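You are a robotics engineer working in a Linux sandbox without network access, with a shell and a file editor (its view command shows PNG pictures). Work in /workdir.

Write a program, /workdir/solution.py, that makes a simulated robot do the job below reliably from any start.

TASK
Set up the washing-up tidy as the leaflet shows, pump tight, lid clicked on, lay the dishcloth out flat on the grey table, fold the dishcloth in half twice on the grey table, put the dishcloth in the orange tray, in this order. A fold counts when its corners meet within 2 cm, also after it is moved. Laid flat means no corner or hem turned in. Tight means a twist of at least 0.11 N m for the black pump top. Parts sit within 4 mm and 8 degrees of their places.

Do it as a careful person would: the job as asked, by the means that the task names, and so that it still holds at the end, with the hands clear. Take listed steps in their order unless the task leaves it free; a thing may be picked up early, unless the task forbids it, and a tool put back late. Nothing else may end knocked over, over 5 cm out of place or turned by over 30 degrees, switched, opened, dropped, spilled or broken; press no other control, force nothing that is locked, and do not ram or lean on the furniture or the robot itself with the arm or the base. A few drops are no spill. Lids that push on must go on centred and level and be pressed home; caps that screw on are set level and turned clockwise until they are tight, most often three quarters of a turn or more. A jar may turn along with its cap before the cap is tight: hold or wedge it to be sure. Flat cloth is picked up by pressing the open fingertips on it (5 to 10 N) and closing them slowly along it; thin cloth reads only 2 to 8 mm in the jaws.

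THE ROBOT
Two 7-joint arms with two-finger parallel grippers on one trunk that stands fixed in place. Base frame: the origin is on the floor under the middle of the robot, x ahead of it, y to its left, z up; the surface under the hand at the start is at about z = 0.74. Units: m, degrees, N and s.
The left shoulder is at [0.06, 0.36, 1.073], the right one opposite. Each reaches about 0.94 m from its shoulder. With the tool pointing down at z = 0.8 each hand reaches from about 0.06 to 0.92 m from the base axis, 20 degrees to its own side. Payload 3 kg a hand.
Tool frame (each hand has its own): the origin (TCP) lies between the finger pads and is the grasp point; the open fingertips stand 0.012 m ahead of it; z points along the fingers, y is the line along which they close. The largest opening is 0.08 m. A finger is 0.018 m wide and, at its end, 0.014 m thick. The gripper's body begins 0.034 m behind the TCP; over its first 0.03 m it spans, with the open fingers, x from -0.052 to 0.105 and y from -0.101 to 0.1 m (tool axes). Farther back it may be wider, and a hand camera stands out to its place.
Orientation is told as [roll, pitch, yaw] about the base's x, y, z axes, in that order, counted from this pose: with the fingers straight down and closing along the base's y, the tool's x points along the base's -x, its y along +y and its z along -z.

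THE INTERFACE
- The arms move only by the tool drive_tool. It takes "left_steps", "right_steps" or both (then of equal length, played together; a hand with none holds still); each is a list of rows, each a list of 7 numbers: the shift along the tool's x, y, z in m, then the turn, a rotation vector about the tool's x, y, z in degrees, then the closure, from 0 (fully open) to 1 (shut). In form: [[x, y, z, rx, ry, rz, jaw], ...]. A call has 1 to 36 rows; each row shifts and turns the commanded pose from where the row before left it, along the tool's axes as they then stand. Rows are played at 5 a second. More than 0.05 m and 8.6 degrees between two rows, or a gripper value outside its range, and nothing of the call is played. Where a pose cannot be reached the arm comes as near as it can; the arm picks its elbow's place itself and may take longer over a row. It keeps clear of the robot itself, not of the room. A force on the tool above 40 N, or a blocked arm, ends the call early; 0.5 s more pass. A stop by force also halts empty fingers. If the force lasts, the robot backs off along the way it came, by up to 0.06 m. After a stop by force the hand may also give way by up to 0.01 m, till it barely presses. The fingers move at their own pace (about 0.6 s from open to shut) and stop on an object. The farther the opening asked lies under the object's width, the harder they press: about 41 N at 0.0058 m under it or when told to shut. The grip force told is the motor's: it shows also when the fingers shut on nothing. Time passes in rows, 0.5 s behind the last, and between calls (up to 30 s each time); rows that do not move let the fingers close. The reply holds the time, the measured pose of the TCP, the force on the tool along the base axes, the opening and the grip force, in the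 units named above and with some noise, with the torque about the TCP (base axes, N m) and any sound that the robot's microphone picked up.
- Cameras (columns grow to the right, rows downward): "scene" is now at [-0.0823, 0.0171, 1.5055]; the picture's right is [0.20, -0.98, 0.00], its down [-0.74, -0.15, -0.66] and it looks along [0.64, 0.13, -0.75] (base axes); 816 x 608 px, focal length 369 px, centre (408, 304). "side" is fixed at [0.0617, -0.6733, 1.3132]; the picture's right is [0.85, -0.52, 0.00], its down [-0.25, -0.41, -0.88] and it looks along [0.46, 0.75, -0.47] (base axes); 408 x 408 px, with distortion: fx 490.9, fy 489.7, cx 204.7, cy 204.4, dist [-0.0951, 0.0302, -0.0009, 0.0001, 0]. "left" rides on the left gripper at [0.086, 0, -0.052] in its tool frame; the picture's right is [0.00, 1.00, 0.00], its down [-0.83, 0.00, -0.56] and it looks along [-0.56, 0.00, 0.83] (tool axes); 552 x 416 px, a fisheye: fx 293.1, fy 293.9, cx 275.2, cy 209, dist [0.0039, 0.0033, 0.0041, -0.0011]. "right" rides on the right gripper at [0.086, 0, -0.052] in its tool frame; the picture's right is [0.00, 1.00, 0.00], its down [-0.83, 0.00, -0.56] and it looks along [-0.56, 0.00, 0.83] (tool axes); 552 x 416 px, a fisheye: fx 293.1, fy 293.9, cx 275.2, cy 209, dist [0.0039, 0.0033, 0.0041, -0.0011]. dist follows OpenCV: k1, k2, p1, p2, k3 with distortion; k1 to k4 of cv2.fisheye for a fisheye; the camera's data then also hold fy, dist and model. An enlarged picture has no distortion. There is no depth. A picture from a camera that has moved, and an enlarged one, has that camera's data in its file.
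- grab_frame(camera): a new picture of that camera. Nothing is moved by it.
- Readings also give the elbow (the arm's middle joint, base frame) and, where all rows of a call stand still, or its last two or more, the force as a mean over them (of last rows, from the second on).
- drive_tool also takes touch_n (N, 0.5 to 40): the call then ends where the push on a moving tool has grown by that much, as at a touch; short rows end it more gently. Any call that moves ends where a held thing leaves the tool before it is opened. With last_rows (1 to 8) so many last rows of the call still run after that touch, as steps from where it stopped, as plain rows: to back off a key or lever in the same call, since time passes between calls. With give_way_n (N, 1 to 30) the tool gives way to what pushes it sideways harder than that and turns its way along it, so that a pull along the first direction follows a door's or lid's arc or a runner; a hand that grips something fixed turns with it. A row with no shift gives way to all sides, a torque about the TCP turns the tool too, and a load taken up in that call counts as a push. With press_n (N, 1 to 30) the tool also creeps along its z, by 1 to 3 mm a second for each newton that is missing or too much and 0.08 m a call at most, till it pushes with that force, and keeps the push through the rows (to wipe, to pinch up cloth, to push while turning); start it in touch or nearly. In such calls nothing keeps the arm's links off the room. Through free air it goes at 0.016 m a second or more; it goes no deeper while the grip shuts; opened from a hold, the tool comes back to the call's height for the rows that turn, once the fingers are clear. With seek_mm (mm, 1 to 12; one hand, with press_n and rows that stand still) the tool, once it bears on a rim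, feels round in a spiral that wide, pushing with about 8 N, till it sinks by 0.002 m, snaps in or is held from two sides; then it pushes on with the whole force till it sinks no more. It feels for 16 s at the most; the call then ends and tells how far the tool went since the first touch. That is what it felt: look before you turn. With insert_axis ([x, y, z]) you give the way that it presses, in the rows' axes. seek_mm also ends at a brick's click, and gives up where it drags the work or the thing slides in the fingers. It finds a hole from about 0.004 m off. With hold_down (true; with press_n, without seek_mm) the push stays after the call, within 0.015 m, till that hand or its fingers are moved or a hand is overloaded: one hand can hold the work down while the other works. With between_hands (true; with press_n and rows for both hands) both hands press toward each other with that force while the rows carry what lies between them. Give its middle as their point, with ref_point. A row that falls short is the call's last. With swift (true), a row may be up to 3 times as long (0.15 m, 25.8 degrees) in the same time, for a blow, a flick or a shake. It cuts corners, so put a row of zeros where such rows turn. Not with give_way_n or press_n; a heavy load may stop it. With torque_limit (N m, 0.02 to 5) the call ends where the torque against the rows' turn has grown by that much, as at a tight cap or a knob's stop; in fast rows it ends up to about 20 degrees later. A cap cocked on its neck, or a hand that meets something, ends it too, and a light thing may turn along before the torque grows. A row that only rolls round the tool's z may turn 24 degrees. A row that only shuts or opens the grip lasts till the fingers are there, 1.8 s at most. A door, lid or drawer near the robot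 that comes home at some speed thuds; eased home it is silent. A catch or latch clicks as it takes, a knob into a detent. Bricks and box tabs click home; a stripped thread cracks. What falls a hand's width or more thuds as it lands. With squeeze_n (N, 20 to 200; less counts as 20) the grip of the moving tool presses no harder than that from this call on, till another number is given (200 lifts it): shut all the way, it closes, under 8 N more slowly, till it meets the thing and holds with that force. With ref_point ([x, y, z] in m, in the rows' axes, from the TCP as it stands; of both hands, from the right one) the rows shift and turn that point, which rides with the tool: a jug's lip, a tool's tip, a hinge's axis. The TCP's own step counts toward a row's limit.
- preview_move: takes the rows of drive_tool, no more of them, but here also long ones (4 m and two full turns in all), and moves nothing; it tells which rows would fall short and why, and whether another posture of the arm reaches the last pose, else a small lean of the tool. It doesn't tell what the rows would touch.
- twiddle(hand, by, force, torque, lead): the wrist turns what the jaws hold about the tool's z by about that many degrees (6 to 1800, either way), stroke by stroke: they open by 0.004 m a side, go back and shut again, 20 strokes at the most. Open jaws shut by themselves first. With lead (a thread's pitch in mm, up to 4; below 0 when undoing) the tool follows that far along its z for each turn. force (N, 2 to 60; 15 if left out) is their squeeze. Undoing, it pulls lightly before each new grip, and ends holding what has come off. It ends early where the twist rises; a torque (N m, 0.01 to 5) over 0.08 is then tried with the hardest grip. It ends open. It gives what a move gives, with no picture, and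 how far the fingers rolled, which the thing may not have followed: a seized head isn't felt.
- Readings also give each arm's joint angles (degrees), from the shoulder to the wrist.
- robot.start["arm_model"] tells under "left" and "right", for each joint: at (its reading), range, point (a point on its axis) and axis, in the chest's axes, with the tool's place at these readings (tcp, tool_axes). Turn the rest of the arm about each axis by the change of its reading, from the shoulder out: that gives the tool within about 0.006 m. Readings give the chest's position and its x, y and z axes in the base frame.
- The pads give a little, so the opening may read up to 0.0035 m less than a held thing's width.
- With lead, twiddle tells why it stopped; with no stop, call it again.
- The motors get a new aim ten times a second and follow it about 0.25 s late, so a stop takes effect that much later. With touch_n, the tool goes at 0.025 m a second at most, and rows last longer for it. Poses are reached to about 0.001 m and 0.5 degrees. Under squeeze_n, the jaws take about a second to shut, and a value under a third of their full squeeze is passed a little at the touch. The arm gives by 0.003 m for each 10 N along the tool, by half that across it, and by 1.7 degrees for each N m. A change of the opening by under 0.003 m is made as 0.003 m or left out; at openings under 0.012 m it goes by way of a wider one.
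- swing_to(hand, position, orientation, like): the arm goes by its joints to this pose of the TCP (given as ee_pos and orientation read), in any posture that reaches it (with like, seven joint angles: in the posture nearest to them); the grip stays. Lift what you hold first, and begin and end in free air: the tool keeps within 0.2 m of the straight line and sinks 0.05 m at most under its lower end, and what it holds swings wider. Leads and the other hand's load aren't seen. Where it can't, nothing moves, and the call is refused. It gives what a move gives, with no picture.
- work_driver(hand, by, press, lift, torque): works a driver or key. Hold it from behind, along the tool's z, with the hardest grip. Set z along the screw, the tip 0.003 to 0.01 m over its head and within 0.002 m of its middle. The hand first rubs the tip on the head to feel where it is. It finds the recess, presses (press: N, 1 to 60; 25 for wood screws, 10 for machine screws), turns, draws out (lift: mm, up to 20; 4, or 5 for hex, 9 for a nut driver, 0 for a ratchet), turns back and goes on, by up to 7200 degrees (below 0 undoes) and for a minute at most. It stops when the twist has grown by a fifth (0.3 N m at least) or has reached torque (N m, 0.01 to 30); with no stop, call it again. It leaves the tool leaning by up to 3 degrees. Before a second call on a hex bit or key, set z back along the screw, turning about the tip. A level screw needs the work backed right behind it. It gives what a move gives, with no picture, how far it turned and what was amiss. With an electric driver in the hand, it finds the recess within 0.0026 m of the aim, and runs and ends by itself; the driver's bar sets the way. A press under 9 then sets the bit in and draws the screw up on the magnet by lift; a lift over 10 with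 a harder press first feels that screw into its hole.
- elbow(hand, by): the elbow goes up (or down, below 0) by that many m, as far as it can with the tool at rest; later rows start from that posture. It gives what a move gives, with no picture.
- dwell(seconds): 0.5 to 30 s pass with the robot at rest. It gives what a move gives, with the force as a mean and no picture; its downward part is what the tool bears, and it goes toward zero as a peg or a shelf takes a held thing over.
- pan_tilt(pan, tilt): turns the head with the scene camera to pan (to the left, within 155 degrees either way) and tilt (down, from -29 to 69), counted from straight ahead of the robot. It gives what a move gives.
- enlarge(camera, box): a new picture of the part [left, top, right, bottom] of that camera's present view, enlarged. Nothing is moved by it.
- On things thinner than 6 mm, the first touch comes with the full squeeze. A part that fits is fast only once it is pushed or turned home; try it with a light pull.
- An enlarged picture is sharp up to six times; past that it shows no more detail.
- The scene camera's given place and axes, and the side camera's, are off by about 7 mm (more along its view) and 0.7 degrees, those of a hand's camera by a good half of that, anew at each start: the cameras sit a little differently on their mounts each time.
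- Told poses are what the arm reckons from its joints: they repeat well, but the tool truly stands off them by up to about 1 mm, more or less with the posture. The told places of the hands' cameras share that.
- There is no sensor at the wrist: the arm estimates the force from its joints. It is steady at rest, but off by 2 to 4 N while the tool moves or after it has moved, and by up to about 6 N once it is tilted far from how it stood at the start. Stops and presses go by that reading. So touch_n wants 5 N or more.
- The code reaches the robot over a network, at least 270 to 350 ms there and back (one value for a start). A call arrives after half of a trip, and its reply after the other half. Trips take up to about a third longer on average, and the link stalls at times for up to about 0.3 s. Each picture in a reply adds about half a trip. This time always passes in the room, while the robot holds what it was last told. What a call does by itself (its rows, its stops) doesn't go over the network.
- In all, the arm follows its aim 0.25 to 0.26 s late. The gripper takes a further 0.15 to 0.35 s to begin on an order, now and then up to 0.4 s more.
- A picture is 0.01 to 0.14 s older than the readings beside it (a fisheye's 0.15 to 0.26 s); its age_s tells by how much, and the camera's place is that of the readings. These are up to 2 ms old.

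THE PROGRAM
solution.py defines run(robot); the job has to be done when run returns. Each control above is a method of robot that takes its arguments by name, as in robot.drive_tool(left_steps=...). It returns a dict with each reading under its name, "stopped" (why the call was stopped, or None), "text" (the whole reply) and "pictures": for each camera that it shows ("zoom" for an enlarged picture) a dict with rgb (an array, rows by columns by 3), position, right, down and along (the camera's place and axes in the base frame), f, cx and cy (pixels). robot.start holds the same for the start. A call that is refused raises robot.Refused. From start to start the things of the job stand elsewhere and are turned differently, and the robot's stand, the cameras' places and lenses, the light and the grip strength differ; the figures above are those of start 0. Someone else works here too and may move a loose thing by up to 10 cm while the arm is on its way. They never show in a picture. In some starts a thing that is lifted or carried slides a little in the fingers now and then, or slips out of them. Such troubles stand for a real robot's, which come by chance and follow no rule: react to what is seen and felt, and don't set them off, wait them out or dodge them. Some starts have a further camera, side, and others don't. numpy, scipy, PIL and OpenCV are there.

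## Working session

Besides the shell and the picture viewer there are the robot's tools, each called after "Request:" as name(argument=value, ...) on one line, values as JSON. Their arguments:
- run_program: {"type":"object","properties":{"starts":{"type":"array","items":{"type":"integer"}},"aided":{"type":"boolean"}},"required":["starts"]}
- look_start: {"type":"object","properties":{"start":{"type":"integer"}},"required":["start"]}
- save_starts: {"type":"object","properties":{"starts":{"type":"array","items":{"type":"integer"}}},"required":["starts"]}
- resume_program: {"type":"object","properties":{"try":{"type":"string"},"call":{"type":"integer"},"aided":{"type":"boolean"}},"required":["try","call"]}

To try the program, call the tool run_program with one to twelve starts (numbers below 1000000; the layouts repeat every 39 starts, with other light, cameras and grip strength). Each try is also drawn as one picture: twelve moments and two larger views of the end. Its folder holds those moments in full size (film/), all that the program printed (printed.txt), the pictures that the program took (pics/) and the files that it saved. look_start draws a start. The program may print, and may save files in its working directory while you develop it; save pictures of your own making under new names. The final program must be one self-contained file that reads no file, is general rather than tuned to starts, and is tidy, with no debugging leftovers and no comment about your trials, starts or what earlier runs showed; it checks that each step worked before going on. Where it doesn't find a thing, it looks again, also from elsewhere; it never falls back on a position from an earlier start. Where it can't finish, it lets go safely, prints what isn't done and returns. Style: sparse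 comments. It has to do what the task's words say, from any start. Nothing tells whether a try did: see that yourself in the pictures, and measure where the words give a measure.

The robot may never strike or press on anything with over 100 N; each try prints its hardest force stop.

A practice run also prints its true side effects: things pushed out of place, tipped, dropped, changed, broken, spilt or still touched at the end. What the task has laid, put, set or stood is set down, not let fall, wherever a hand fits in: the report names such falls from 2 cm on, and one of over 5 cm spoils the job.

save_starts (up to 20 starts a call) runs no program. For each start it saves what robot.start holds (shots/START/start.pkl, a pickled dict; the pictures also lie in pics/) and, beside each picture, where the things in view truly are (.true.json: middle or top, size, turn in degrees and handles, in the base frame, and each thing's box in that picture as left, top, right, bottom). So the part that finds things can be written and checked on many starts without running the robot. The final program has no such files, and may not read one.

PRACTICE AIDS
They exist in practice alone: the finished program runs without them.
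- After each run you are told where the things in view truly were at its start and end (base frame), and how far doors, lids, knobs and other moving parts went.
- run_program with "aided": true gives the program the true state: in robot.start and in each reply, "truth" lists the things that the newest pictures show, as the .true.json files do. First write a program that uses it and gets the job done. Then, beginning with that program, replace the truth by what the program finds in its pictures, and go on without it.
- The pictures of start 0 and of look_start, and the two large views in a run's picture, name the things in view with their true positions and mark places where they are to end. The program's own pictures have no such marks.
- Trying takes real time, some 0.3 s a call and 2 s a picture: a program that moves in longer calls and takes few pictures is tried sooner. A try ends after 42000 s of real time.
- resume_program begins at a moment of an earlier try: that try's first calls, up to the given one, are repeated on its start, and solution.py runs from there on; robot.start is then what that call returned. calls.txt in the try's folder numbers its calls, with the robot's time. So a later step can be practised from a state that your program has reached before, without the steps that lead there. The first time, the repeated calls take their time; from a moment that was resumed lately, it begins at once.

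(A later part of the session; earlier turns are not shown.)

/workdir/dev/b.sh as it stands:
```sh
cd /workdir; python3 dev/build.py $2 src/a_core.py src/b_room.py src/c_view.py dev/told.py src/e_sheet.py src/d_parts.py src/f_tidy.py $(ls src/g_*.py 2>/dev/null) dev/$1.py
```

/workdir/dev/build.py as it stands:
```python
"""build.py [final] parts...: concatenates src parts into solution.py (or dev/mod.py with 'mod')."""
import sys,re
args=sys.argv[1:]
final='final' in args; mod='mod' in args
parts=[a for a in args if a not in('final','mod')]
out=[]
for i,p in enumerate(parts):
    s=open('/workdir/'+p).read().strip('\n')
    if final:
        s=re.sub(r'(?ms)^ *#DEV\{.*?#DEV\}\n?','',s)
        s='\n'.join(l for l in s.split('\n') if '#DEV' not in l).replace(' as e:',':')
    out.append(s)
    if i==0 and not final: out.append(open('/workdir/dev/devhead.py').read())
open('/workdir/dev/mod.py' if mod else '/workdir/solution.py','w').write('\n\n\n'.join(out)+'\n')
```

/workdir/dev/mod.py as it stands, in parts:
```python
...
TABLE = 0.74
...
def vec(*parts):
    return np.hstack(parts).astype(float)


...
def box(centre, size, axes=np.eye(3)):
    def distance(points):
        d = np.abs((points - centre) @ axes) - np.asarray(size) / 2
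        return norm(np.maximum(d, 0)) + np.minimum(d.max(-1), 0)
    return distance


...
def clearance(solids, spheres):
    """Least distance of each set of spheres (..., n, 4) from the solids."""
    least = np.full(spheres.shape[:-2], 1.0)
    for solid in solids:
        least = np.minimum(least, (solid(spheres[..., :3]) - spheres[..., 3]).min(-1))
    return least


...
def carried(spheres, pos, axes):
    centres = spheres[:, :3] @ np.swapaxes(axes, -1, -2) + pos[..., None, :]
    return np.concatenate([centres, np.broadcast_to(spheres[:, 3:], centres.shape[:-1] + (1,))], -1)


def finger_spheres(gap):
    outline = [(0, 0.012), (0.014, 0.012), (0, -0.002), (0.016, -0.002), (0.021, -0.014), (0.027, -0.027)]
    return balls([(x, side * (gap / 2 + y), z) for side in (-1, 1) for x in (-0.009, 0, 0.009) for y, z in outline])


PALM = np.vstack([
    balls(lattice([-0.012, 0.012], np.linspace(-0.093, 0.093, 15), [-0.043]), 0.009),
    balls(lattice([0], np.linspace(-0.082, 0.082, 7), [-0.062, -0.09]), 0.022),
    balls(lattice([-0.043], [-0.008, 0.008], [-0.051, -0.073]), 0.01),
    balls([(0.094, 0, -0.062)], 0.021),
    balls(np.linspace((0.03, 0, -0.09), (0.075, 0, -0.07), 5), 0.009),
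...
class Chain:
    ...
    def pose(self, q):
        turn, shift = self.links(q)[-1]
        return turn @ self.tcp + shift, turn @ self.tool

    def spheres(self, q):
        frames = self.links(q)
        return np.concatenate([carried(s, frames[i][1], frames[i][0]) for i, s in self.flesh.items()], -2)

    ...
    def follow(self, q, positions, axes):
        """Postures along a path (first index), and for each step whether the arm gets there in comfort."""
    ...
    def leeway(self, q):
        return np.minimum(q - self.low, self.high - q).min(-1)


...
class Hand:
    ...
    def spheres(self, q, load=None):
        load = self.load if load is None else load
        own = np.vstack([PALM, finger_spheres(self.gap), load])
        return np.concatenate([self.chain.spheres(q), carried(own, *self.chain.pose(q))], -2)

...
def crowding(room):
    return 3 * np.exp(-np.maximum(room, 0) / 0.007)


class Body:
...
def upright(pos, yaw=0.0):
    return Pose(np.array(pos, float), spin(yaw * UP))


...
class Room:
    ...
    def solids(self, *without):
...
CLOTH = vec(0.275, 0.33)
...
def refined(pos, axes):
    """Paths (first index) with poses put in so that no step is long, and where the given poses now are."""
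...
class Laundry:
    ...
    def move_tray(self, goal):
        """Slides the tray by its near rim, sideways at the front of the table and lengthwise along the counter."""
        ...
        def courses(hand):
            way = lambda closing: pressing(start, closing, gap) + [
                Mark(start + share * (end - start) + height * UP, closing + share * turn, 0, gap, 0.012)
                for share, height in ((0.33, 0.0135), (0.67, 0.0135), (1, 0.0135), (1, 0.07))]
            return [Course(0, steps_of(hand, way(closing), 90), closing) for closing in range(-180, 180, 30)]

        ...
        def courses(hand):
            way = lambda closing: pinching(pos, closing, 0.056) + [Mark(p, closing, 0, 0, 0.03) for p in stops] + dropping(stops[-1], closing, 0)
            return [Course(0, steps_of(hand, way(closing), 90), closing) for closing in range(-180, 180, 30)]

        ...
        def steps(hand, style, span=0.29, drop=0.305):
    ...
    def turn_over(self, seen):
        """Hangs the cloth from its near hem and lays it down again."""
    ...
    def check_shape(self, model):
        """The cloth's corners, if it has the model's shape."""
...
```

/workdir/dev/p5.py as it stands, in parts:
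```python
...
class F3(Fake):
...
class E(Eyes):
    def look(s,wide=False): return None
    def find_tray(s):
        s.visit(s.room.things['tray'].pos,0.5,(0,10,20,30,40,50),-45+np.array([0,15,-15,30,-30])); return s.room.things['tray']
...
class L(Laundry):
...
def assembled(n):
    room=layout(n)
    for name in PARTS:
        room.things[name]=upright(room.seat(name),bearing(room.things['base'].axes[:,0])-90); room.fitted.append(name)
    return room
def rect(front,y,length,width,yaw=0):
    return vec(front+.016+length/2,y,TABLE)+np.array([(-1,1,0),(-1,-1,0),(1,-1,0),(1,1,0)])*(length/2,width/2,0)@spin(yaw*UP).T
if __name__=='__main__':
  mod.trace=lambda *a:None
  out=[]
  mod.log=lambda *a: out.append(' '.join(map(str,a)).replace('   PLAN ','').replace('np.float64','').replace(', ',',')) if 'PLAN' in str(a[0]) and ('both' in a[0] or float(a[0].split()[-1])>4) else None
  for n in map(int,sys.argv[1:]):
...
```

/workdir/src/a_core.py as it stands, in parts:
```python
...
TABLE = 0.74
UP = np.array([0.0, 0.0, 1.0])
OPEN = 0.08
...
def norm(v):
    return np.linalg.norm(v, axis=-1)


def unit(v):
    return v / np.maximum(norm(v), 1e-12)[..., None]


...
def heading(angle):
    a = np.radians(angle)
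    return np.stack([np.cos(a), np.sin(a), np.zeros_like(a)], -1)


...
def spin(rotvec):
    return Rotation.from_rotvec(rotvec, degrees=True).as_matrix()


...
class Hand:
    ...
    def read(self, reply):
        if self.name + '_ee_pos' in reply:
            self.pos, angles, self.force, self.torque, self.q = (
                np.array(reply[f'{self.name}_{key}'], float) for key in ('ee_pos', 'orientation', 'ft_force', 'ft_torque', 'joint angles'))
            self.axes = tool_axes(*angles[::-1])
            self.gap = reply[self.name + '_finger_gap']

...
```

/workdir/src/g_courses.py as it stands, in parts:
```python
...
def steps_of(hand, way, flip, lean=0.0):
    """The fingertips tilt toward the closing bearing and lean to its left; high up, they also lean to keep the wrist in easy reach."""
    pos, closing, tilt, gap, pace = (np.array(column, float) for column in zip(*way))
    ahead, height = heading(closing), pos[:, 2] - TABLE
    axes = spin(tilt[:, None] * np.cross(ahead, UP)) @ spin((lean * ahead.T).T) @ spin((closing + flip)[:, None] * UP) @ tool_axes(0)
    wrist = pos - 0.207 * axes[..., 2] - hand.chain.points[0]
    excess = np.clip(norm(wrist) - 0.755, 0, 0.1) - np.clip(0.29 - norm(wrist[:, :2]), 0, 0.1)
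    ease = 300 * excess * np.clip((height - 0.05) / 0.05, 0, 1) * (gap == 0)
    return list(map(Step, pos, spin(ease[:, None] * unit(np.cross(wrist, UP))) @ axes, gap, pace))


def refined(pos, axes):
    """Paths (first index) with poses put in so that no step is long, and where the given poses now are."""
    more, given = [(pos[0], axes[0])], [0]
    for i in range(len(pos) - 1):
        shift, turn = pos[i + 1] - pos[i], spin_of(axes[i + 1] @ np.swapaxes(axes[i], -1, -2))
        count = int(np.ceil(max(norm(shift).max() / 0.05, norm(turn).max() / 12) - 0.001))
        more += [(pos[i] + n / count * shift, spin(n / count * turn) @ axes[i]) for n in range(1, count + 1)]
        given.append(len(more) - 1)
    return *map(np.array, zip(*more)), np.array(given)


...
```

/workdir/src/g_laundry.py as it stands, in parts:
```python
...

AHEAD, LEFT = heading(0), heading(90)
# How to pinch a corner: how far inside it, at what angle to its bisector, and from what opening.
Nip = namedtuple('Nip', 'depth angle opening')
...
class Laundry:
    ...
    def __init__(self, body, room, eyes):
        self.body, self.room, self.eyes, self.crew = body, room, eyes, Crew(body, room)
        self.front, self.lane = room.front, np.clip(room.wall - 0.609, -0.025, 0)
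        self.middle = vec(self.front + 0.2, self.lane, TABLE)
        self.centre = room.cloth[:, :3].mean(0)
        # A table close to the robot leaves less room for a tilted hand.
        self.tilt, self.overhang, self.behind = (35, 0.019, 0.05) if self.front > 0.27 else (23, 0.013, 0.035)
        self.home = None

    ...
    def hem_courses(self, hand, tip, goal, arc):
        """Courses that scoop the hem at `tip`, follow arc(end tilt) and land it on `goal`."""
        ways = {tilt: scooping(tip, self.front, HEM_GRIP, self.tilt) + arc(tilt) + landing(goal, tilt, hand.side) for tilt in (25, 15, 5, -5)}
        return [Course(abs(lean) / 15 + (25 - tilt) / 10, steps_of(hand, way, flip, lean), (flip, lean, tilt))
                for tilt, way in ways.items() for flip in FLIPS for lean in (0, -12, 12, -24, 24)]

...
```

```bash
cd /workdir && sh dev/b.sh r_cloth mod && cat > dev/p6.py <<'EOF'
"""Why courses fail."""
from p5 import *
def why(crew,hand,courses,without=(),top=6):
    level,*solids=crew.room.solids('cloth',*without); gap=courses[0].steps[0].gap
    options=[(c.steps[0].pos,c.steps[0].axes,c.cost,n) for n,c in enumerate(courses)]
    stations=hand.stations(options,[level]+solids,gap,0.05,alone=True,keep=len(options))
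    print(' ',hand.name,len(courses),'courses',len(set(s.tag for s in stations)),'with stations')
    if not stations: return
    poses=[[(s.above,s.axes)]+courses[s.tag].steps for s in stations]
    pos,axes,given=refined(*(np.array([[pose[i] for pose in row] for row in poses]).swapaxes(0,1) for i in range(2)))
    q,fine=hand.chain.follow(np.array([s.q for s in stations]),pos,axes)
    table=box(vec(crew.room.front+0.5,0,TABLE-0.1),(1,2,0.2))
    arm=np.array([clearance([s],hand.chain.spheres(q))/2 for s in solids+[table]]); palm=np.array([clearance([s],carried(PALM,pos,axes)) for s in solids+[table]]); fin=np.array([clearance([s],carried(finger_spheres(gap),pos,axes)) for s in solids])
    room=np.minimum(np.minimum(arm.min(0),palm.min(0)),fin.min(0))
    lee=hand.chain.leeway(q)
    cost=np.array([s.cost for s in stations])+np.maximum(20-lee.min(0),0)/10+np.maximum(50-q[...,3].min(0),0)/6+40*~fine.all(0)+crowding(room.min(0))+40*(room.min(0)<.003)
    step=lambda k:int(np.searchsorted(given,k))-1
    for i in np.argsort(cost)[:top]:
        k=lee[:,i].argmin(); j=np.minimum(q[k,i]-hand.chain.low,hand.chain.high-q[k,i]).argmin()
        f=lambda a:'%.3f(s%d@%d)'%(a[:,:,i].min(),a[:,:,i].min(1).argmin(),step(a[:,:,i].min(0).argmin()))
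        print('    %.1f'%cost[i],courses[stations[i].tag].tag,'st %.1f'%stations[i].cost,'bad',sorted(set(step(k) for k in np.flatnonzero(~fine[:,i]))),'lee %.0f j%d@%d'%(lee[k,i],j,step(k)),'elbow %.0f'%q[:,i,3].min(),'arm',f(arm),'palm',f(palm),'fin',f(fin))
def hook(job):
    crew=job.crew; t0,a0=crew.together,crew.alone
    def tog(courses,*w):
        try: return t0(courses,*w)
        except Trouble:
            for h in crew.hands: why(crew,h,courses(h),w)
            raise
    def al(courses,*w,hands=None):
        try: return a0(courses,*w,hands=hands)
        except Trouble:
            for h in hands or crew.hands: why(crew,h,courses(h),w)
            raise
    crew.together,crew.alone=tog,al
if __name__=='__main__':
  mod.trace=lambda *a:None
  mod.log=lambda *a: print(' '.join(map(str,a)).replace('np.float64','')) if 'PLAN' in str(a[0]) and ('both' in a[0] or float(a[0].split()[-1])>4) else None
  what=sys.argv[1]
  for n in map(int,sys.argv[2:]):
   for length,width in (CLOTH[::-1],CLOTH):
    f=F3(n); body=Body(f); room=assembled(n); eyes=E(body,room); job=L(body,room,eyes); hook(job)
    print('=====',n,'%.2f'%room.front,length)
    try:
        job.home=eyes.find_tray()
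        job.move_tray(upright((min(job.front+0.57,0.945),room.wall-0.789,TABLE),90))
        eyes.q=rect(room.front,job.lane,length,width,3); job.centre=job.middle
        if 't' in what: job.turn_over(job.look())
        quad=eyes.q=rect(room.front,job.lane,length,width)
        if 'f' in what:
          for step in (job.fold,job.fold,job.stow):
            print(step.__name__); eyes.q=step(quad); quad=np.roll(job.check_shape(eyes.q),1,0)
    except Trouble as e: print('!!! %s'%e)
EOF
cd dev && OMP_NUM_THREADS=1 python3 p6.py t 1 8 6; python3 -c "
from p5 import *
b=Body(F3(0)); print(b.left.chain.low,b.left.chain.high, b.left.chain.points)"
```

```text
===== 1 0.29 0.33
   PLAN both 53.3 (-90, 0, 25) (90, -12, 5) apart 0.005
  left 40 courses 32 with stations
    45.2 (-90, 12, 25) st 1.5 bad [] lee 14 j3@9 elbow 74 arm -0.022(s0@9) palm -0.005(s5@18) fin 0.026(s5@18)
    45.3 (-90, 24, 25) st 2.2 bad [] lee 19 j3@-1 elbow 67 arm -0.005(s0@9) palm -0.006(s5@18) fin 0.025(s5@18)
    45.3 (-90, 0, 25) st 1.0 bad [] lee 7 j3@9 elbow 80 arm -0.042(s0@9) palm -0.004(s5@18) fin 0.027(s5@18)
    46.2 (-90, 12, 15) st 2.5 bad [] lee 14 j3@9 elbow 85 arm -0.022(s0@9) palm 0.007(s5@18) fin 0.033(s5@18)
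    46.3 (-90, 24, 15) st 3.2 bad [] lee 19 j3@-1 elbow 78 arm -0.005(s0@9) palm 0.005(s5@18) fin 0.033(s5@18)
    46.3 (-90, 0, 15) st 2.0 bad [] lee 7 j3@9 elbow 90 arm -0.042(s0@9) palm 0.008(s5@18) fin 0.033(s5@18)
  right 40 courses 32 with stations
    3.9 (90, -24, 25) st 2.5 bad [] lee 12 j3@-1 elbow 76 arm 0.038(s21@2) palm 0.011(s21@15) fin 0.023(s20@18)
    4.1 (90, -12, 25) st 2.2 bad [] lee 6 j3@9 elbow 82 arm 0.042(s3@1) palm 0.012(s20@18) fin 0.021(s20@18)
    4.7 (90, -24, 15) st 3.5 bad [] lee 12 j3@-1 elbow 86 arm 0.038(s21@2) palm 0.014(s3@1) fin 0.030(s20@18)
    4.9 (90, -12, 15) st 3.2 bad [] lee 6 j3@9 elbow 91 arm 0.042(s3@1) palm 0.015(s3@1) fin 0.030(s20@18)
    5.7 (90, -24, 5) st 4.5 bad [] lee 12 j3@-1 elbow 94 arm 0.038(s21@2) palm 0.014(s3@1) fin 0.038(s20@18)
    5.9 (90, -12, 5) st 4.2 bad [] lee 6 j3@9 elbow 100 arm 0.042(s3@1) palm 0.015(s3@1) fin 0.037(s20@18)
!!! the hands cannot do that together
===== 1 0.29 0.275
   PLAN both 52.8 (-90, 0, 25) (90, -24, 15) apart 0.012
  left 40 courses 32 with stations
    45.7 (-90, 24, 25) st 2.2 bad [] lee 15 j3@-1 elbow 89 arm -0.008(s0@9) palm 0.011(s21@15) fin 0.067(s3@7)
    46.0 (-90, 12, 25) st 1.9 bad [] lee 9 j3@9 elbow 95 arm -0.026(s0@9) palm 0.015(s3@1) fin 0.067(s3@7)
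    46.0 (-90, 0, 25) st 1.3 bad [] lee 3 j3@9 elbow 98 arm -0.047(s0@9) palm 0.015(s3@1) fin 0.068(s3@7)
    46.7 (-90, 24, 15) st 3.2 bad [] lee 15 j3@-1 elbow 97 arm -0.008(s0@9) palm 0.014(s3@1) fin 0.067(s3@7)
    47.0 (-90, 12, 15) st 2.9 bad [] lee 9 j3@9 elbow 103 arm -0.026(s0@9) palm 0.015(s3@1) fin 0.067(s3@7)
    47.0 (-90, 0, 15) st 2.3 bad [] lee 3 j3@9 elbow 106 arm -0.047(s0@9) palm 0.015(s3@1) fin 0.068(s3@7)
  right 40 courses 32 with stations
    4.7 (90, -24, 25) st 2.9 bad [] lee 8 j3@-1 elbow 96 arm 0.038(s21@2) palm 0.011(s21@15) fin 0.067(s3@7)
    5.5 (90, -24, 15) st 3.9 bad [] lee 8 j3@-1 elbow 104 arm 0.038(s21@2) palm 0.014(s3@1) fin 0.067(s3@7)
    6.5 (90, -24, 5) st 4.9 bad [] lee 8 j3@-1 elbow 110 arm 0.038(s21@2) palm 0.014(s3@1) fin 0.067(s3@7)
    7.3 (90, -24, 25) st 4.9 bad [] lee 9 j3@-1 elbow 93 arm 0.006(s4@1) palm 0.011(s21@15) fin 0.067(s3@7)
    7.5 (90, -24, -5) st 5.9 bad [] lee 8 j3@-1 elbow 115 arm 0.038(s21@2) palm 0.014(s3@1) fin 0.067(s3@7)
    8.3 (90, -24, 15) st 5.9 bad [] lee 9 j3@-1 elbow 100 arm 0.006(s4@1) palm 0.014(s3@1) fin 0.067(s3@7)
!!! the hands cannot do that together
===== 8 0.24 0.33
   PLAN both 95.9 (-90, 12, 25) (-90, 0, 25) apart 0.038
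  left 40 courses 32 with stations
    45.6 (-90, 24, 25) st 2.1 bad [] lee 15 j3@-1 elbow 86 arm 0.008(s0@9) palm -0.006(s5@18) fin 0.025(s5@18)
    46.0 (-90, 12, 25) st 1.9 bad [] lee 9 j3@8 elbow 92 arm -0.009(s0@9) palm -0.005(s5@18) fin 0.026(s5@18)
    46.6 (-90, 24, 15) st 3.1 bad [] lee 15 j3@-1 elbow 94 arm 0.008(s0@9) palm -0.003(s3@1) fin 0.031(s3@1)
    47.0 (-90, 12, 15) st 2.9 bad [] lee 9 j3@8 elbow 100 arm -0.009(s0@9) palm 0.001(s3@1) fin 0.031(s3@1)
    47.6 (-90, 24, 5) st 4.1 bad [] lee 15 j3@-1 elbow 101 arm 0.008(s0@9) palm -0.003(s3@1) fin 0.031(s3@1)
    47.8 (-90, 12, 25) st 3.8 bad [] lee 10 j3@-1 elbow 89 arm -0.035(s0@9) palm -0.005(s5@18) fin 0.026(s5@18)
  right 40 courses 32 with stations
    45.3 (90, 0, 25) st 1.6 bad [8, 9] lee 0 j3@8 elbow 97 arm 0.023(s2@2) palm 0.004(s3@1) fin 0.020(s20@18)
    46.2 (90, -12, 25) st 2.1 bad [] lee 6 j3@8 elbow 94 arm 0.034(s2@2) palm 0.001(s3@1) fin 0.020(s20@18)
    46.2 (90, -24, 25) st 2.4 bad [] lee 12 j3@-1 elbow 89 arm 0.042(s21@2) palm -0.003(s3@1) fin 0.019(s20@18)
    46.3 (90, 0, 15) st 2.6 bad [8, 9] lee 0 j3@8 elbow 105 arm 0.023(s2@2) palm 0.004(s3@1) fin 0.029(s20@18)
    47.2 (90, -12, 15) st 3.1 bad [] lee 6 j3@8 elbow 102 arm 0.034(s2@2) palm 0.001(s3@1) fin 0.028(s20@18)
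    47.2 (90, -24, 15) st 3.4 bad [] lee 12 j3@-1 elbow 97 arm 0.042(s21@2) palm -0.003(s3@1) fin 0.026(s20@18)
!!! the hands cannot do that together
===== 8 0.24 0.275
   PLAN both 96.5 (-90, 12, 5) (90, -24, 25) apart 0.022
  left 40 courses 32 with stations
    46.5 (-90, 24, 25) st 2.5 bad [] lee 10 j3@-1 elbow 104 arm 0.003(s0@9) palm -0.003(s3@1) fin 0.031(s3@1)
    46.9 (-90, 12, 25) st 2.3 bad [] lee 4 j3@8 elbow 108 arm -0.014(s0@9) palm 0.001(s3@1) fin 0.031(s3@1)
    47.5 (-90, 24, 15) st 3.5 bad [] lee 10 j3@-1 elbow 110 arm 0.003(s0@9) palm -0.003(s3@1) fin 0.031(s3@1)
    47.9 (-90, 12, 15) st 3.3 bad [] lee 4 j3@8 elbow 115 arm -0.014(s0@9) palm 0.001(s3@1) fin 0.031(s3@1)
    48.5 (-90, 24, 5) st 4.5 bad [] lee 10 j3@-1 elbow 116 arm 0.003(s0@9) palm -0.003(s3@1) fin 0.031(s3@1)
    48.5 (-90, 24, 25) st 4.6 bad [] lee 11 j3@8 elbow 100 arm -0.025(s0@9) palm -0.003(s3@1) fin 0.031(s3@1)
  right 40 courses 32 with stations
    47.1 (90, -24, 25) st 2.8 bad [] lee 7 j3@-1 elbow 106 arm 0.042(s21@2) palm -0.003(s3@1) fin 0.031(s3@1)
    48.1 (90, -24, 15) st 3.8 bad [] lee 7 j3@-1 elbow 113 arm 0.042(s21@2) palm -0.003(s3@1) fin 0.031(s3@1)
    48.8 (90, -24, 25) st 4.7 bad [] lee 8 j3@8 elbow 102 arm 0.015(s4@1) palm -0.003(s3@1) fin 0.031(s3@1)
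    49.1 (90, -24, 5) st 4.8 bad [] lee 7 j3@-1 elbow 118 arm 0.042(s21@2) palm -0.003(s3@1) fin 0.031(s3@1)
    49.8 (90, -24, 15) st 5.7 bad [] lee 8 j3@8 elbow 109 arm 0.015(s4@1) palm -0.003(s3@1) fin 0.031(s3@1)
    50.1 (90, -24, -5) st 5.8 bad [] lee 7 j3@-1 elbow 123 arm 0.042(s21@2) palm -0.003(s3@1) fin 0.031(s3@1)
!!! the hands cannot do that together
===== 6 0.34 0.33
   PLAN both 50.1 (-90, 0, 25) (90, -12, 5) apart 0.014
  left 40 courses 32 with stations
    4.8 (-90, 24, 15) st 3.2 bad [] lee 23 j3@-1 elbow 58 arm 0.010(s0@9) palm 0.005(s5@18) fin 0.033(s5@18)
    4.9 (-90, 24, 5) st 4.2 bad [] lee 23 j3@-1 elbow 71 arm 0.010(s0@9) palm 0.015(s21@2) fin 0.034(s5@18)
    5.9 (-90, 24, -5) st 5.2 bad [] lee 23 j3@-1 elbow 81 arm 0.010(s0@9) palm 0.015(s21@2) fin 0.038(s5@18)
    44.5 (-90, 0, 25) st 0.7 bad [] lee 12 j3@9 elbow 61 arm -0.020(s0@9) palm -0.004(s5@18) fin 0.027(s5@18)
    44.6 (-90, 12, 25) st 1.4 bad [] lee 18 j3@9 elbow 51 arm -0.003(s0@9) palm -0.005(s5@18) fin 0.026(s5@18)
    45.5 (-90, 0, 15) st 1.7 bad [] lee 12 j3@9 elbow 75 arm -0.020(s0@9) palm -0.001(s7@18) fin 0.033(s5@18)
  right 40 courses 32 with stations
    3.0 (90, -12, 25) st 1.6 bad [] lee 12 j3@9 elbow 63 arm 0.043(s21@2) palm 0.012(s20@18) fin 0.021(s20@18)
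    3.1 (90, 0, 25) st 0.9 bad [] lee 6 j3@9 elbow 68 arm 0.040(s2@2) palm 0.010(s20@18) fin 0.020(s20@18)
    3.2 (90, -24, 25) st 2.2 bad [] lee 16 j3@-1 elbow 54 arm 0.038(s21@2) palm 0.011(s21@15) fin 0.023(s20@18)
    3.4 (90, 0, 15) st 1.9 bad [] lee 6 j3@9 elbow 80 arm 0.040(s2@2) palm 0.024(s20@18) fin 0.029(s20@18)
    3.6 (90, -12, 15) st 2.6 bad [] lee 12 j3@9 elbow 76 arm 0.043(s21@2) palm 0.024(s21@2) fin 0.030(s20@18)
    3.9 (90, -24, 15) st 3.2 bad [] lee 16 j3@-1 elbow 69 arm 0.038(s21@2) palm 0.015(s21@2) fin 0.030(s20@18)
!!! the hands cannot do that together
===== 6 0.34 0.275
   PLAN both 10.0 (-90, 24, 25) (90, -12, 5) apart 0.010
[-164.  -99. -164.    6. -164.  -33. -209.] [164.  99. 164. 174. 164. 179. 119.] [[ 0.0599  0.3599  1.073 ]
 [ 0.0599  0.3599  1.073 ]
 [-0.0255  0.3433  1.3768]
 [ 0.0528  0.356   1.3995]
 [ 0.388   0.4128  1.2029]
 [ 0.388   0.4128  1.2029]
 [ 0.4746  0.4277  1.0957]]
```

```bash
cd /workdir && python3 - <<'EOF'
import re
p='src/g_courses.py'; s=open(p).read()
old=s[s.index("    excess = np.clip(norm(wrist)"):s.index("def refined")]
new='''    ease = np.clip(norm(wrist) - 0.755, 0, 0.1)[:, None] * unit(np.cross(wrist, UP)) + np.clip(0.28 - wrist[:, :1], 0, 0.11) * LEFT
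    ease *= (300 * np.clip((height - 0.06) / 0.12 ** (wrist[:, 0] < 0.28) / 0.04 ** (wrist[:, 0] >= 0.28), 0, 1) * (gap == 0))[:, None]
    return list(map(Step, pos, spin(ease) @ axes, gap, pace))


'''
new='''    far = np.clip(norm(wrist) - 0.755, 0, 0.1) * np.clip((height - 0.05) / 0.05, 0, 1)
    near = np.clip(0.28 - wrist[:, 0], 0, 0.11) * np.clip((height - 0.08) / 0.12, 0, 1)
    ease = far[:, None] * unit(np.cross(wrist, UP)) + near[:, None] * LEFT
    return list(map(Step, pos, spin(300 * ease * (gap == 0)[:, None]) @ axes, gap, pace))


'''
s=s.replace(old,new); open(p,'w').write(s)
p='src/g_laundry.py'; s=open(p).read()
s=s.replace("AHEAD, LEFT = heading(0), heading(90)\n","").replace("(23, 0.013, 0.035)","(21, 0.013, 0.035)")
open(p,'w').write(s)
p='src/a_core.py'; s=open(p).read()
s=s.replace("UP = np.array([0.0, 0.0, 1.0])","AHEAD, LEFT, UP = np.eye(3)")
open(p,'w').write(s)
EOF
sh dev/b.sh r_cloth mod; cd dev; OMP_NUM_THREADS=1 python3 p6.py t 1 8 6 2 | cut -c1-170
```

```text
===== 1 0.29 0.33
   PLAN both 12.6 (-90, 12, 5) (90, -12, -5) apart 0.015
===== 1 0.29 0.275
   PLAN both 10.4 (-90, 12, 15) (90, -12, 25) apart 0.016
===== 8 0.24 0.33
   PLAN both 14.0 (-90, 12, 5) (90, -12, 15) apart 0.007
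===== 8 0.24 0.275
   PLAN both 52.0 (-90, 12, 25) (90, -12, 25) apart 0.070
  left 40 courses 40 with stations
    5.1 (-90, 12, 25) st 2.3 bad [] lee 5 j3@-1 elbow 108 arm 0.026(s0@9) palm 0.006(s3@1) fin 0.033(s3@1)
    6.1 (-90, 12, 15) st 3.3 bad [] lee 5 j3@-1 elbow 115 arm 0.026(s0@9) palm 0.006(s3@1) fin 0.033(s3@1)
    7.1 (-90, 12, 5) st 4.3 bad [] lee 5 j3@-1 elbow 121 arm 0.026(s0@9) palm 0.006(s3@1) fin 0.033(s3@1)
    8.1 (-90, 12, -5) st 5.3 bad [] lee 5 j3@-1 elbow 126 arm 0.026(s0@9) palm 0.006(s3@1) fin 0.033(s3@1)
    45.9 (-90, 24, 25) st 2.5 bad [] lee 11 j3@-1 elbow 104 arm 0.039(s0@9) palm 0.001(s3@1) fin 0.033(s3@1)
    46.9 (-90, 24, 15) st 3.5 bad [] lee 11 j3@-1 elbow 110 arm 0.039(s0@9) palm 0.001(s3@1) fin 0.033(s3@1)
  right 40 courses 24 with stations
    46.5 (90, -24, 25) st 2.8 bad [] lee 8 j3@-1 elbow 106 arm 0.043(s21@2) palm 0.001(s3@1) fin 0.033(s3@1)
    46.9 (90, -12, 25) st 4.1 bad [0, 8] lee 4 j3@-1 elbow 107 arm 0.021(s2@2) palm 0.006(s3@1) fin 0.033(s3@1)
    47.5 (90, -24, 15) st 3.8 bad [] lee 8 j3@-1 elbow 112 arm 0.043(s21@2) palm 0.001(s3@1) fin 0.033(s3@1)
    47.9 (90, -12, 15) st 5.1 bad [0, 8] lee 4 j3@-1 elbow 114 arm 0.021(s2@2) palm 0.006(s3@1) fin 0.033(s3@1)
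    48.2 (90, -24, 25) st 4.6 bad [] lee 9 j3@0 elbow 103 arm 0.019(s4@1) palm 0.001(s3@1) fin 0.033(s3@1)
    48.5 (90, -24, 5) st 4.8 bad [] lee 8 j3@-1 elbow 118 arm 0.043(s21@2) palm 0.001(s3@1) fin 0.033(s3@1)
!!! the hands cannot do that together
===== 6 0.34 0.33
   PLAN both 11.0 (-90, 12, 5) (90, -12, -5) apart 0.010
===== 6 0.34 0.275
   PLAN both 7.6 (-90, 12, 15) (90, -12, 25) apart 0.022
===== 2 0.29 0.33
   PLAN both 12.6 (-90, 12, 5) (90, -12, -5) apart 0.015
===== 2 0.29 0.275
   PLAN both 10.3 (-90, 12, 15) (90, -12, 25) apart 0.016
```

```bash
cd /workdir && sed -i 's/(21, 0.013, 0.035)/(20, 0.013, 0.035)/; s/for flip in FLIPS for lean in (0, -12, 12, -24, 24)\]/for flip in FLIPS for lean in (0, -9, 9, -17, 17, -25, 25)]/; s/for tilt in (25, 15, 5, -5)}/for tilt in (25, 12, 0)}/' src/g_laundry.py && sh dev/b.sh r_cloth mod; cd dev; (OMP_NUM_THREADS=1 python3 p6.py tf 8 1 > /tmp/a.txt &  OMP_NUM_THREADS=1 python3 p6.py f 4 12 > /tmp/b.txt; wait); cat /tmp/a.txt /tmp/b.txt | awk '/^  (left|right)/{n=0} /^    [0-9]/{n++; if(n>3) next} {print}' | cut -c1-170
```

```text
===== 8 0.24 0.33
   PLAN both 11.8 (-90, 9, 12) (90, -9, 25) apart 0.005
fold
   PLAN both 9.3 (-90, 0, 12) (90, 0, 25) apart 0.017
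fold
   PLAN both 47.2 (-90, 0, 25) (90, 0, 25) apart -0.052
  left 42 courses 30 with stations
    1.8 (-90, 0, 25) st 0.6 bad [] lee 13 j3@-1 elbow 110 arm 0.050(s21@2) palm 0.012(s3@1) fin 0.035(s3@1)
    2.2 (-90, 9, 25) st 1.0 bad [] lee 16 j3@-1 elbow 106 arm 0.049(s21@2) palm 0.009(s3@1) fin 0.034(s3@1)
    2.8 (-90, 17, 25) st 1.6 bad [] lee 20 j3@-1 elbow 102 arm 0.047(s21@2) palm 0.007(s3@1) fin 0.034(s3@1)
  right 42 courses 30 with stations
    2.3 (90, 0, 25) st 0.9 bad [] lee 11 j3@-1 elbow 112 arm 0.042(s2@4) palm 0.012(s3@1) fin 0.035(s3@1)
    2.8 (90, -9, 25) st 1.3 bad [] lee 13 j3@-1 elbow 109 arm 0.049(s21@2) palm 0.009(s3@1) fin 0.034(s3@1)
    3.1 (90, -17, 25) st 1.6 bad [] lee 17 j3@-1 elbow 105 arm 0.047(s21@2) palm 0.007(s3@1) fin 0.034(s3@1)
stow
===== 8 0.24 0.275
   PLAN both 11.0 (-90, 9, 25) (90, -17, 25) apart 0.015
fold
   PLAN both 9.6 (-90, 0, 25) (90, -17, 25) apart 0.033
fold
   PLAN both 47.0 (-90, 0, 25) (90, 0, 25) apart -0.070
  left 42 courses 30 with stations
    1.8 (-90, 0, 25) st 0.6 bad [] lee 14 j3@-1 elbow 97 arm 0.048(s5@16) palm 0.012(s3@1) fin 0.035(s3@1)
    2.3 (-90, 9, 25) st 1.1 bad [] lee 17 j3@-1 elbow 93 arm 0.048(s5@16) palm 0.009(s3@1) fin 0.034(s3@1)
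    2.8 (-90, 17, 25) st 1.7 bad [] lee 20 j3@-1 elbow 88 arm 0.047(s21@2) palm 0.007(s3@1) fin 0.034(s3@1)
  right 42 courses 30 with stations
    2.2 (90, 0, 25) st 0.8 bad [] lee 12 j3@-1 elbow 100 arm 0.043(s2@4) palm 0.012(s3@1) fin 0.035(s3@1)
    2.6 (90, -9, 25) st 1.1 bad [] lee 14 j3@-1 elbow 96 arm 0.049(s21@2) palm 0.009(s3@1) fin 0.034(s3@1)
    3.0 (90, -17, 25) st 1.6 bad [] lee 17 j3@-1 elbow 91 arm 0.047(s21@2) palm 0.007(s3@1) fin 0.034(s3@1)
stow
===== 1 0.29 0.33
   PLAN both 12.4 (-90, 9, 0) (90, -9, 12) apart 0.008
fold
   PLAN both 6.3 (-90, 0, 25) (90, 0, 25) apart 0.021
fold
   PLAN both 46.0 (-90, 0, 25) (90, 0, 25) apart -0.047
  left 42 courses 42 with stations
    1.1 (-90, 0, 25) st 0.6 bad [] lee 19 j3@-1 elbow 99 arm 0.043(s3@1) palm 0.015(s3@1) fin 0.068(s3@7)
    1.5 (-90, 9, 25) st 1.2 bad [] lee 21 j3@-1 elbow 94 arm 0.043(s3@1) palm 0.015(s3@1) fin 0.068(s3@7)
    2.1 (-90, 17, 25) st 1.7 bad [] lee 24 j3@-1 elbow 89 arm 0.041(s21@2) palm 0.014(s21@13) fin 0.067(s3@7)
  right 42 courses 36 with stations
    2.0 (90, 0, 25) st 0.9 bad [] lee 12 j3@-1 elbow 105 arm 0.043(s3@1) palm 0.015(s3@1) fin 0.068(s3@7)
    2.3 (90, -9, 25) st 1.3 bad [] lee 14 j3@-1 elbow 101 arm 0.043(s3@1) palm 0.015(s3@1) fin 0.068(s3@7)
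    2.5 (90, -17, 25) st 1.7 bad [] lee 17 j3@-1 elbow 97 arm 0.041(s21@2) palm 0.014(s21@13) fin 0.067(s3@7)
stow
===== 1 0.29 0.275
   PLAN both 9.7 (-90, 17, 12) (90, -9, 25) apart 0.020
fold
   PLAN both 7.4 (-90, 0, 25) (90, -9, 25) apart 0.056
fold
   PLAN both 45.9 (-90, 0, 25) (90, 0, 25) apart -0.066
  left 42 courses 42 with stations
    1.1 (-90, 0, 25) st 0.7 bad [] lee 19 j3@-1 elbow 84 arm 0.043(s3@1) palm 0.015(s3@1) fin 0.055(s5@16)
    1.6 (-90, 9, 25) st 1.3 bad [] lee 22 j3@-1 elbow 78 arm 0.043(s3@1) palm 0.015(s3@1) fin 0.055(s5@16)
    2.3 (-90, 17, 25) st 1.9 bad [] lee 25 j3@-1 elbow 72 arm 0.041(s21@2) palm 0.014(s21@13) fin 0.054(s5@16)
  right 42 courses 36 with stations
    1.8 (90, 0, 25) st 0.8 bad [] lee 13 j3@-1 elbow 90 arm 0.043(s3@1) palm 0.015(s3@1) fin 0.067(s5@16)
    2.1 (90, -9, 25) st 1.2 bad [] lee 14 j3@-1 elbow 86 arm 0.043(s3@1) palm 0.015(s3@1) fin 0.064(s5@16)
    2.4 (90, -17, 25) st 1.7 bad [] lee 17 j3@-1 elbow 82 arm 0.041(s21@2) palm 0.014(s21@13) fin 0.062(s5@16)
stow
!!! there is no free way for the left arm
===== 4 0.39 0.33
fold
   PLAN both 3.8 (-90, 0, 25) (90, -9, 25) apart 0.021
fold
   PLAN both 44.7 (-90, 0, 25) (90, 0, 25) apart -0.031
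  left 42 courses 30 with stations
    0.9 (-90, 0, 25) st 0.7 bad [] lee 26 j3@-1 elbow 73 arm 0.044(s21@2) palm 0.019(s21@13) fin 0.112(s5@16)
    1.5 (-90, 9, 25) st 1.3 bad [] lee 27 j3@-1 elbow 67 arm 0.043(s21@2) palm 0.016(s21@13) fin 0.112(s5@16)
    1.7 (-90, 9, 25) st 1.4 bad [] lee 27 j3@-1 elbow 66 arm 0.043(s21@2) palm 0.016(s21@13) fin 0.112(s5@16)
  right 42 courses 30 with stations
    0.8 (90, 0, 25) st 0.6 bad [] lee 26 j3@-1 elbow 73 arm 0.022(s2@2) palm 0.019(s21@13) fin 0.091(s19@16)
    1.5 (90, -9, 25) st 1.2 bad [] lee 27 j3@-1 elbow 67 arm 0.036(s2@2) palm 0.016(s21@13) fin 0.090(s19@16)
    1.6 (90, -9, 25) st 1.4 bad [] lee 27 j3@-1 elbow 66 arm 0.032(s2@2) palm 0.016(s21@13) fin 0.090(s19@16)
stow
  right 6 courses 2 with stations
    45.7 None st 2.5 bad [] lee 12 j6@6 elbow 48 arm 0.002(s2@1) palm 0.018(s2@1) fin 0.095(s2@-1)
    47.6 None st 0.9 bad [3, 4, 6] lee -17 j6@6 elbow 35 arm 0.012(s2@3) palm 0.054(s20@1) fin 0.102(s2@-1)
    50.9 None st 5.2 bad [] lee 3 j1@1 elbow 44 arm -0.032(s4@6) palm 0.018(s2@1) fin 0.095(s2@-1)
!!! neither hand can do that
===== 4 0.39 0.275
fold
   PLAN both 4.2 (-90, 0, 25) (90, -25, 25) apart 0.037
fold
   PLAN both 47.1 (-90, 0, 12) (90, 0, 12) apart -0.040
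  left 42 courses 30 with stations
    2.0 (-90, 0, 12) st 2.0 bad [] lee 27 j3@-1 elbow 68 arm 0.044(s21@2) palm 0.027(s21@2) fin 0.073(s5@16)
    2.2 (-90, 0, 25) st 0.7 bad [] lee 25 j1@16 elbow 42 arm 0.044(s21@2) palm 0.019(s21@13) fin 0.062(s5@16)
    2.7 (-90, 9, 12) st 2.6 bad [] lee 27 j3@-1 elbow 60 arm 0.043(s21@2) palm 0.025(s21@2) fin 0.074(s5@16)
  right 42 courses 30 with stations
    2.0 (90, 0, 12) st 1.9 bad [] lee 27 j3@-1 elbow 68 arm 0.024(s2@2) palm 0.027(s21@2) fin 0.047(s19@16)
    2.6 (90, -9, 12) st 2.5 bad [] lee 27 j3@-1 elbow 60 arm 0.038(s2@2) palm 0.025(s21@2) fin 0.046(s19@16)
    2.6 (90, 0, 25) st 0.6 bad [] lee 25 j1@16 elbow 42 arm 0.024(s2@2) palm 0.010(s19@16) fin 0.037(s19@16)
stow
  right 6 courses 2 with stations
    45.7 None st 2.5 bad [] lee 12 j6@6 elbow 48 arm 0.002(s2@1) palm 0.018(s2@1) fin 0.095(s2@-1)
    47.6 None st 0.9 bad [3, 4, 6] lee -17 j6@6 elbow 35 arm 0.012(s2@3) palm 0.054(s20@1) fin 0.102(s2@-1)
    50.9 None st 5.2 bad [] lee 3 j1@1 elbow 44 arm -0.032(s4@6) palm 0.018(s2@1) fin 0.095(s2@-1)
!!! neither hand can do that
===== 12 0.44 0.33
fold
   PLAN both 6.0 (-90, 0, 12) (90, 0, 12) apart 0.058
fold
   PLAN both 4.2 (-90, -9, 25) (90, 9, 25) apart 0.021
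stow
===== 12 0.44 0.275
fold
   PLAN both 2.2 (-90, 0, 25) (90, 0, 25) apart 0.109
fold
   PLAN both 8.0 (-90, -9, 0) (90, 9, 12) apart 0.012
stow
  left 12 courses 12 with stations
    45.1 35.805571092265126 st 2.1 bad [] lee 25 j4@1 elbow 52 arm -0.002(s2@18) palm -0.014(s2@18) fin 0.025(s2@18)
    49.5 -144.19442890773485 st 3.1 bad [15, 17, 18, 19] lee 4 j6@19 elbow 26 arm 0.042(s20@15) palm 0.010(s20@15) fin 0.059(s2@12)
    49.7 -144.19442890773485 st 3.2 bad [9, 14, 15, 17, 18, 19] lee 1 j6@14 elbow 26 arm 0.043(s20@2) palm 0.010(s20@15) fin 0.061(s2@12)
  right 12 courses 12 with stations
    44.9 35.805571092265126 st 1.9 bad [] lee 24 j5@18 elbow 98 arm -0.027(s2@18) palm -0.058(s2@18) fin 0.017(s2@18)
    45.0 35.805571092265126 st 2.0 bad [] lee 24 j5@18 elbow 97 arm -0.041(s2@15) palm -0.058(s2@18) fin 0.017(s2@18)
    45.2 35.805571092265126 st 0.9 bad [] lee 7 j5@18 elbow 102 arm -0.022(s2@18) palm -0.050(s2@18) fin 0.020(s2@18)
!!! neither hand can do that
```

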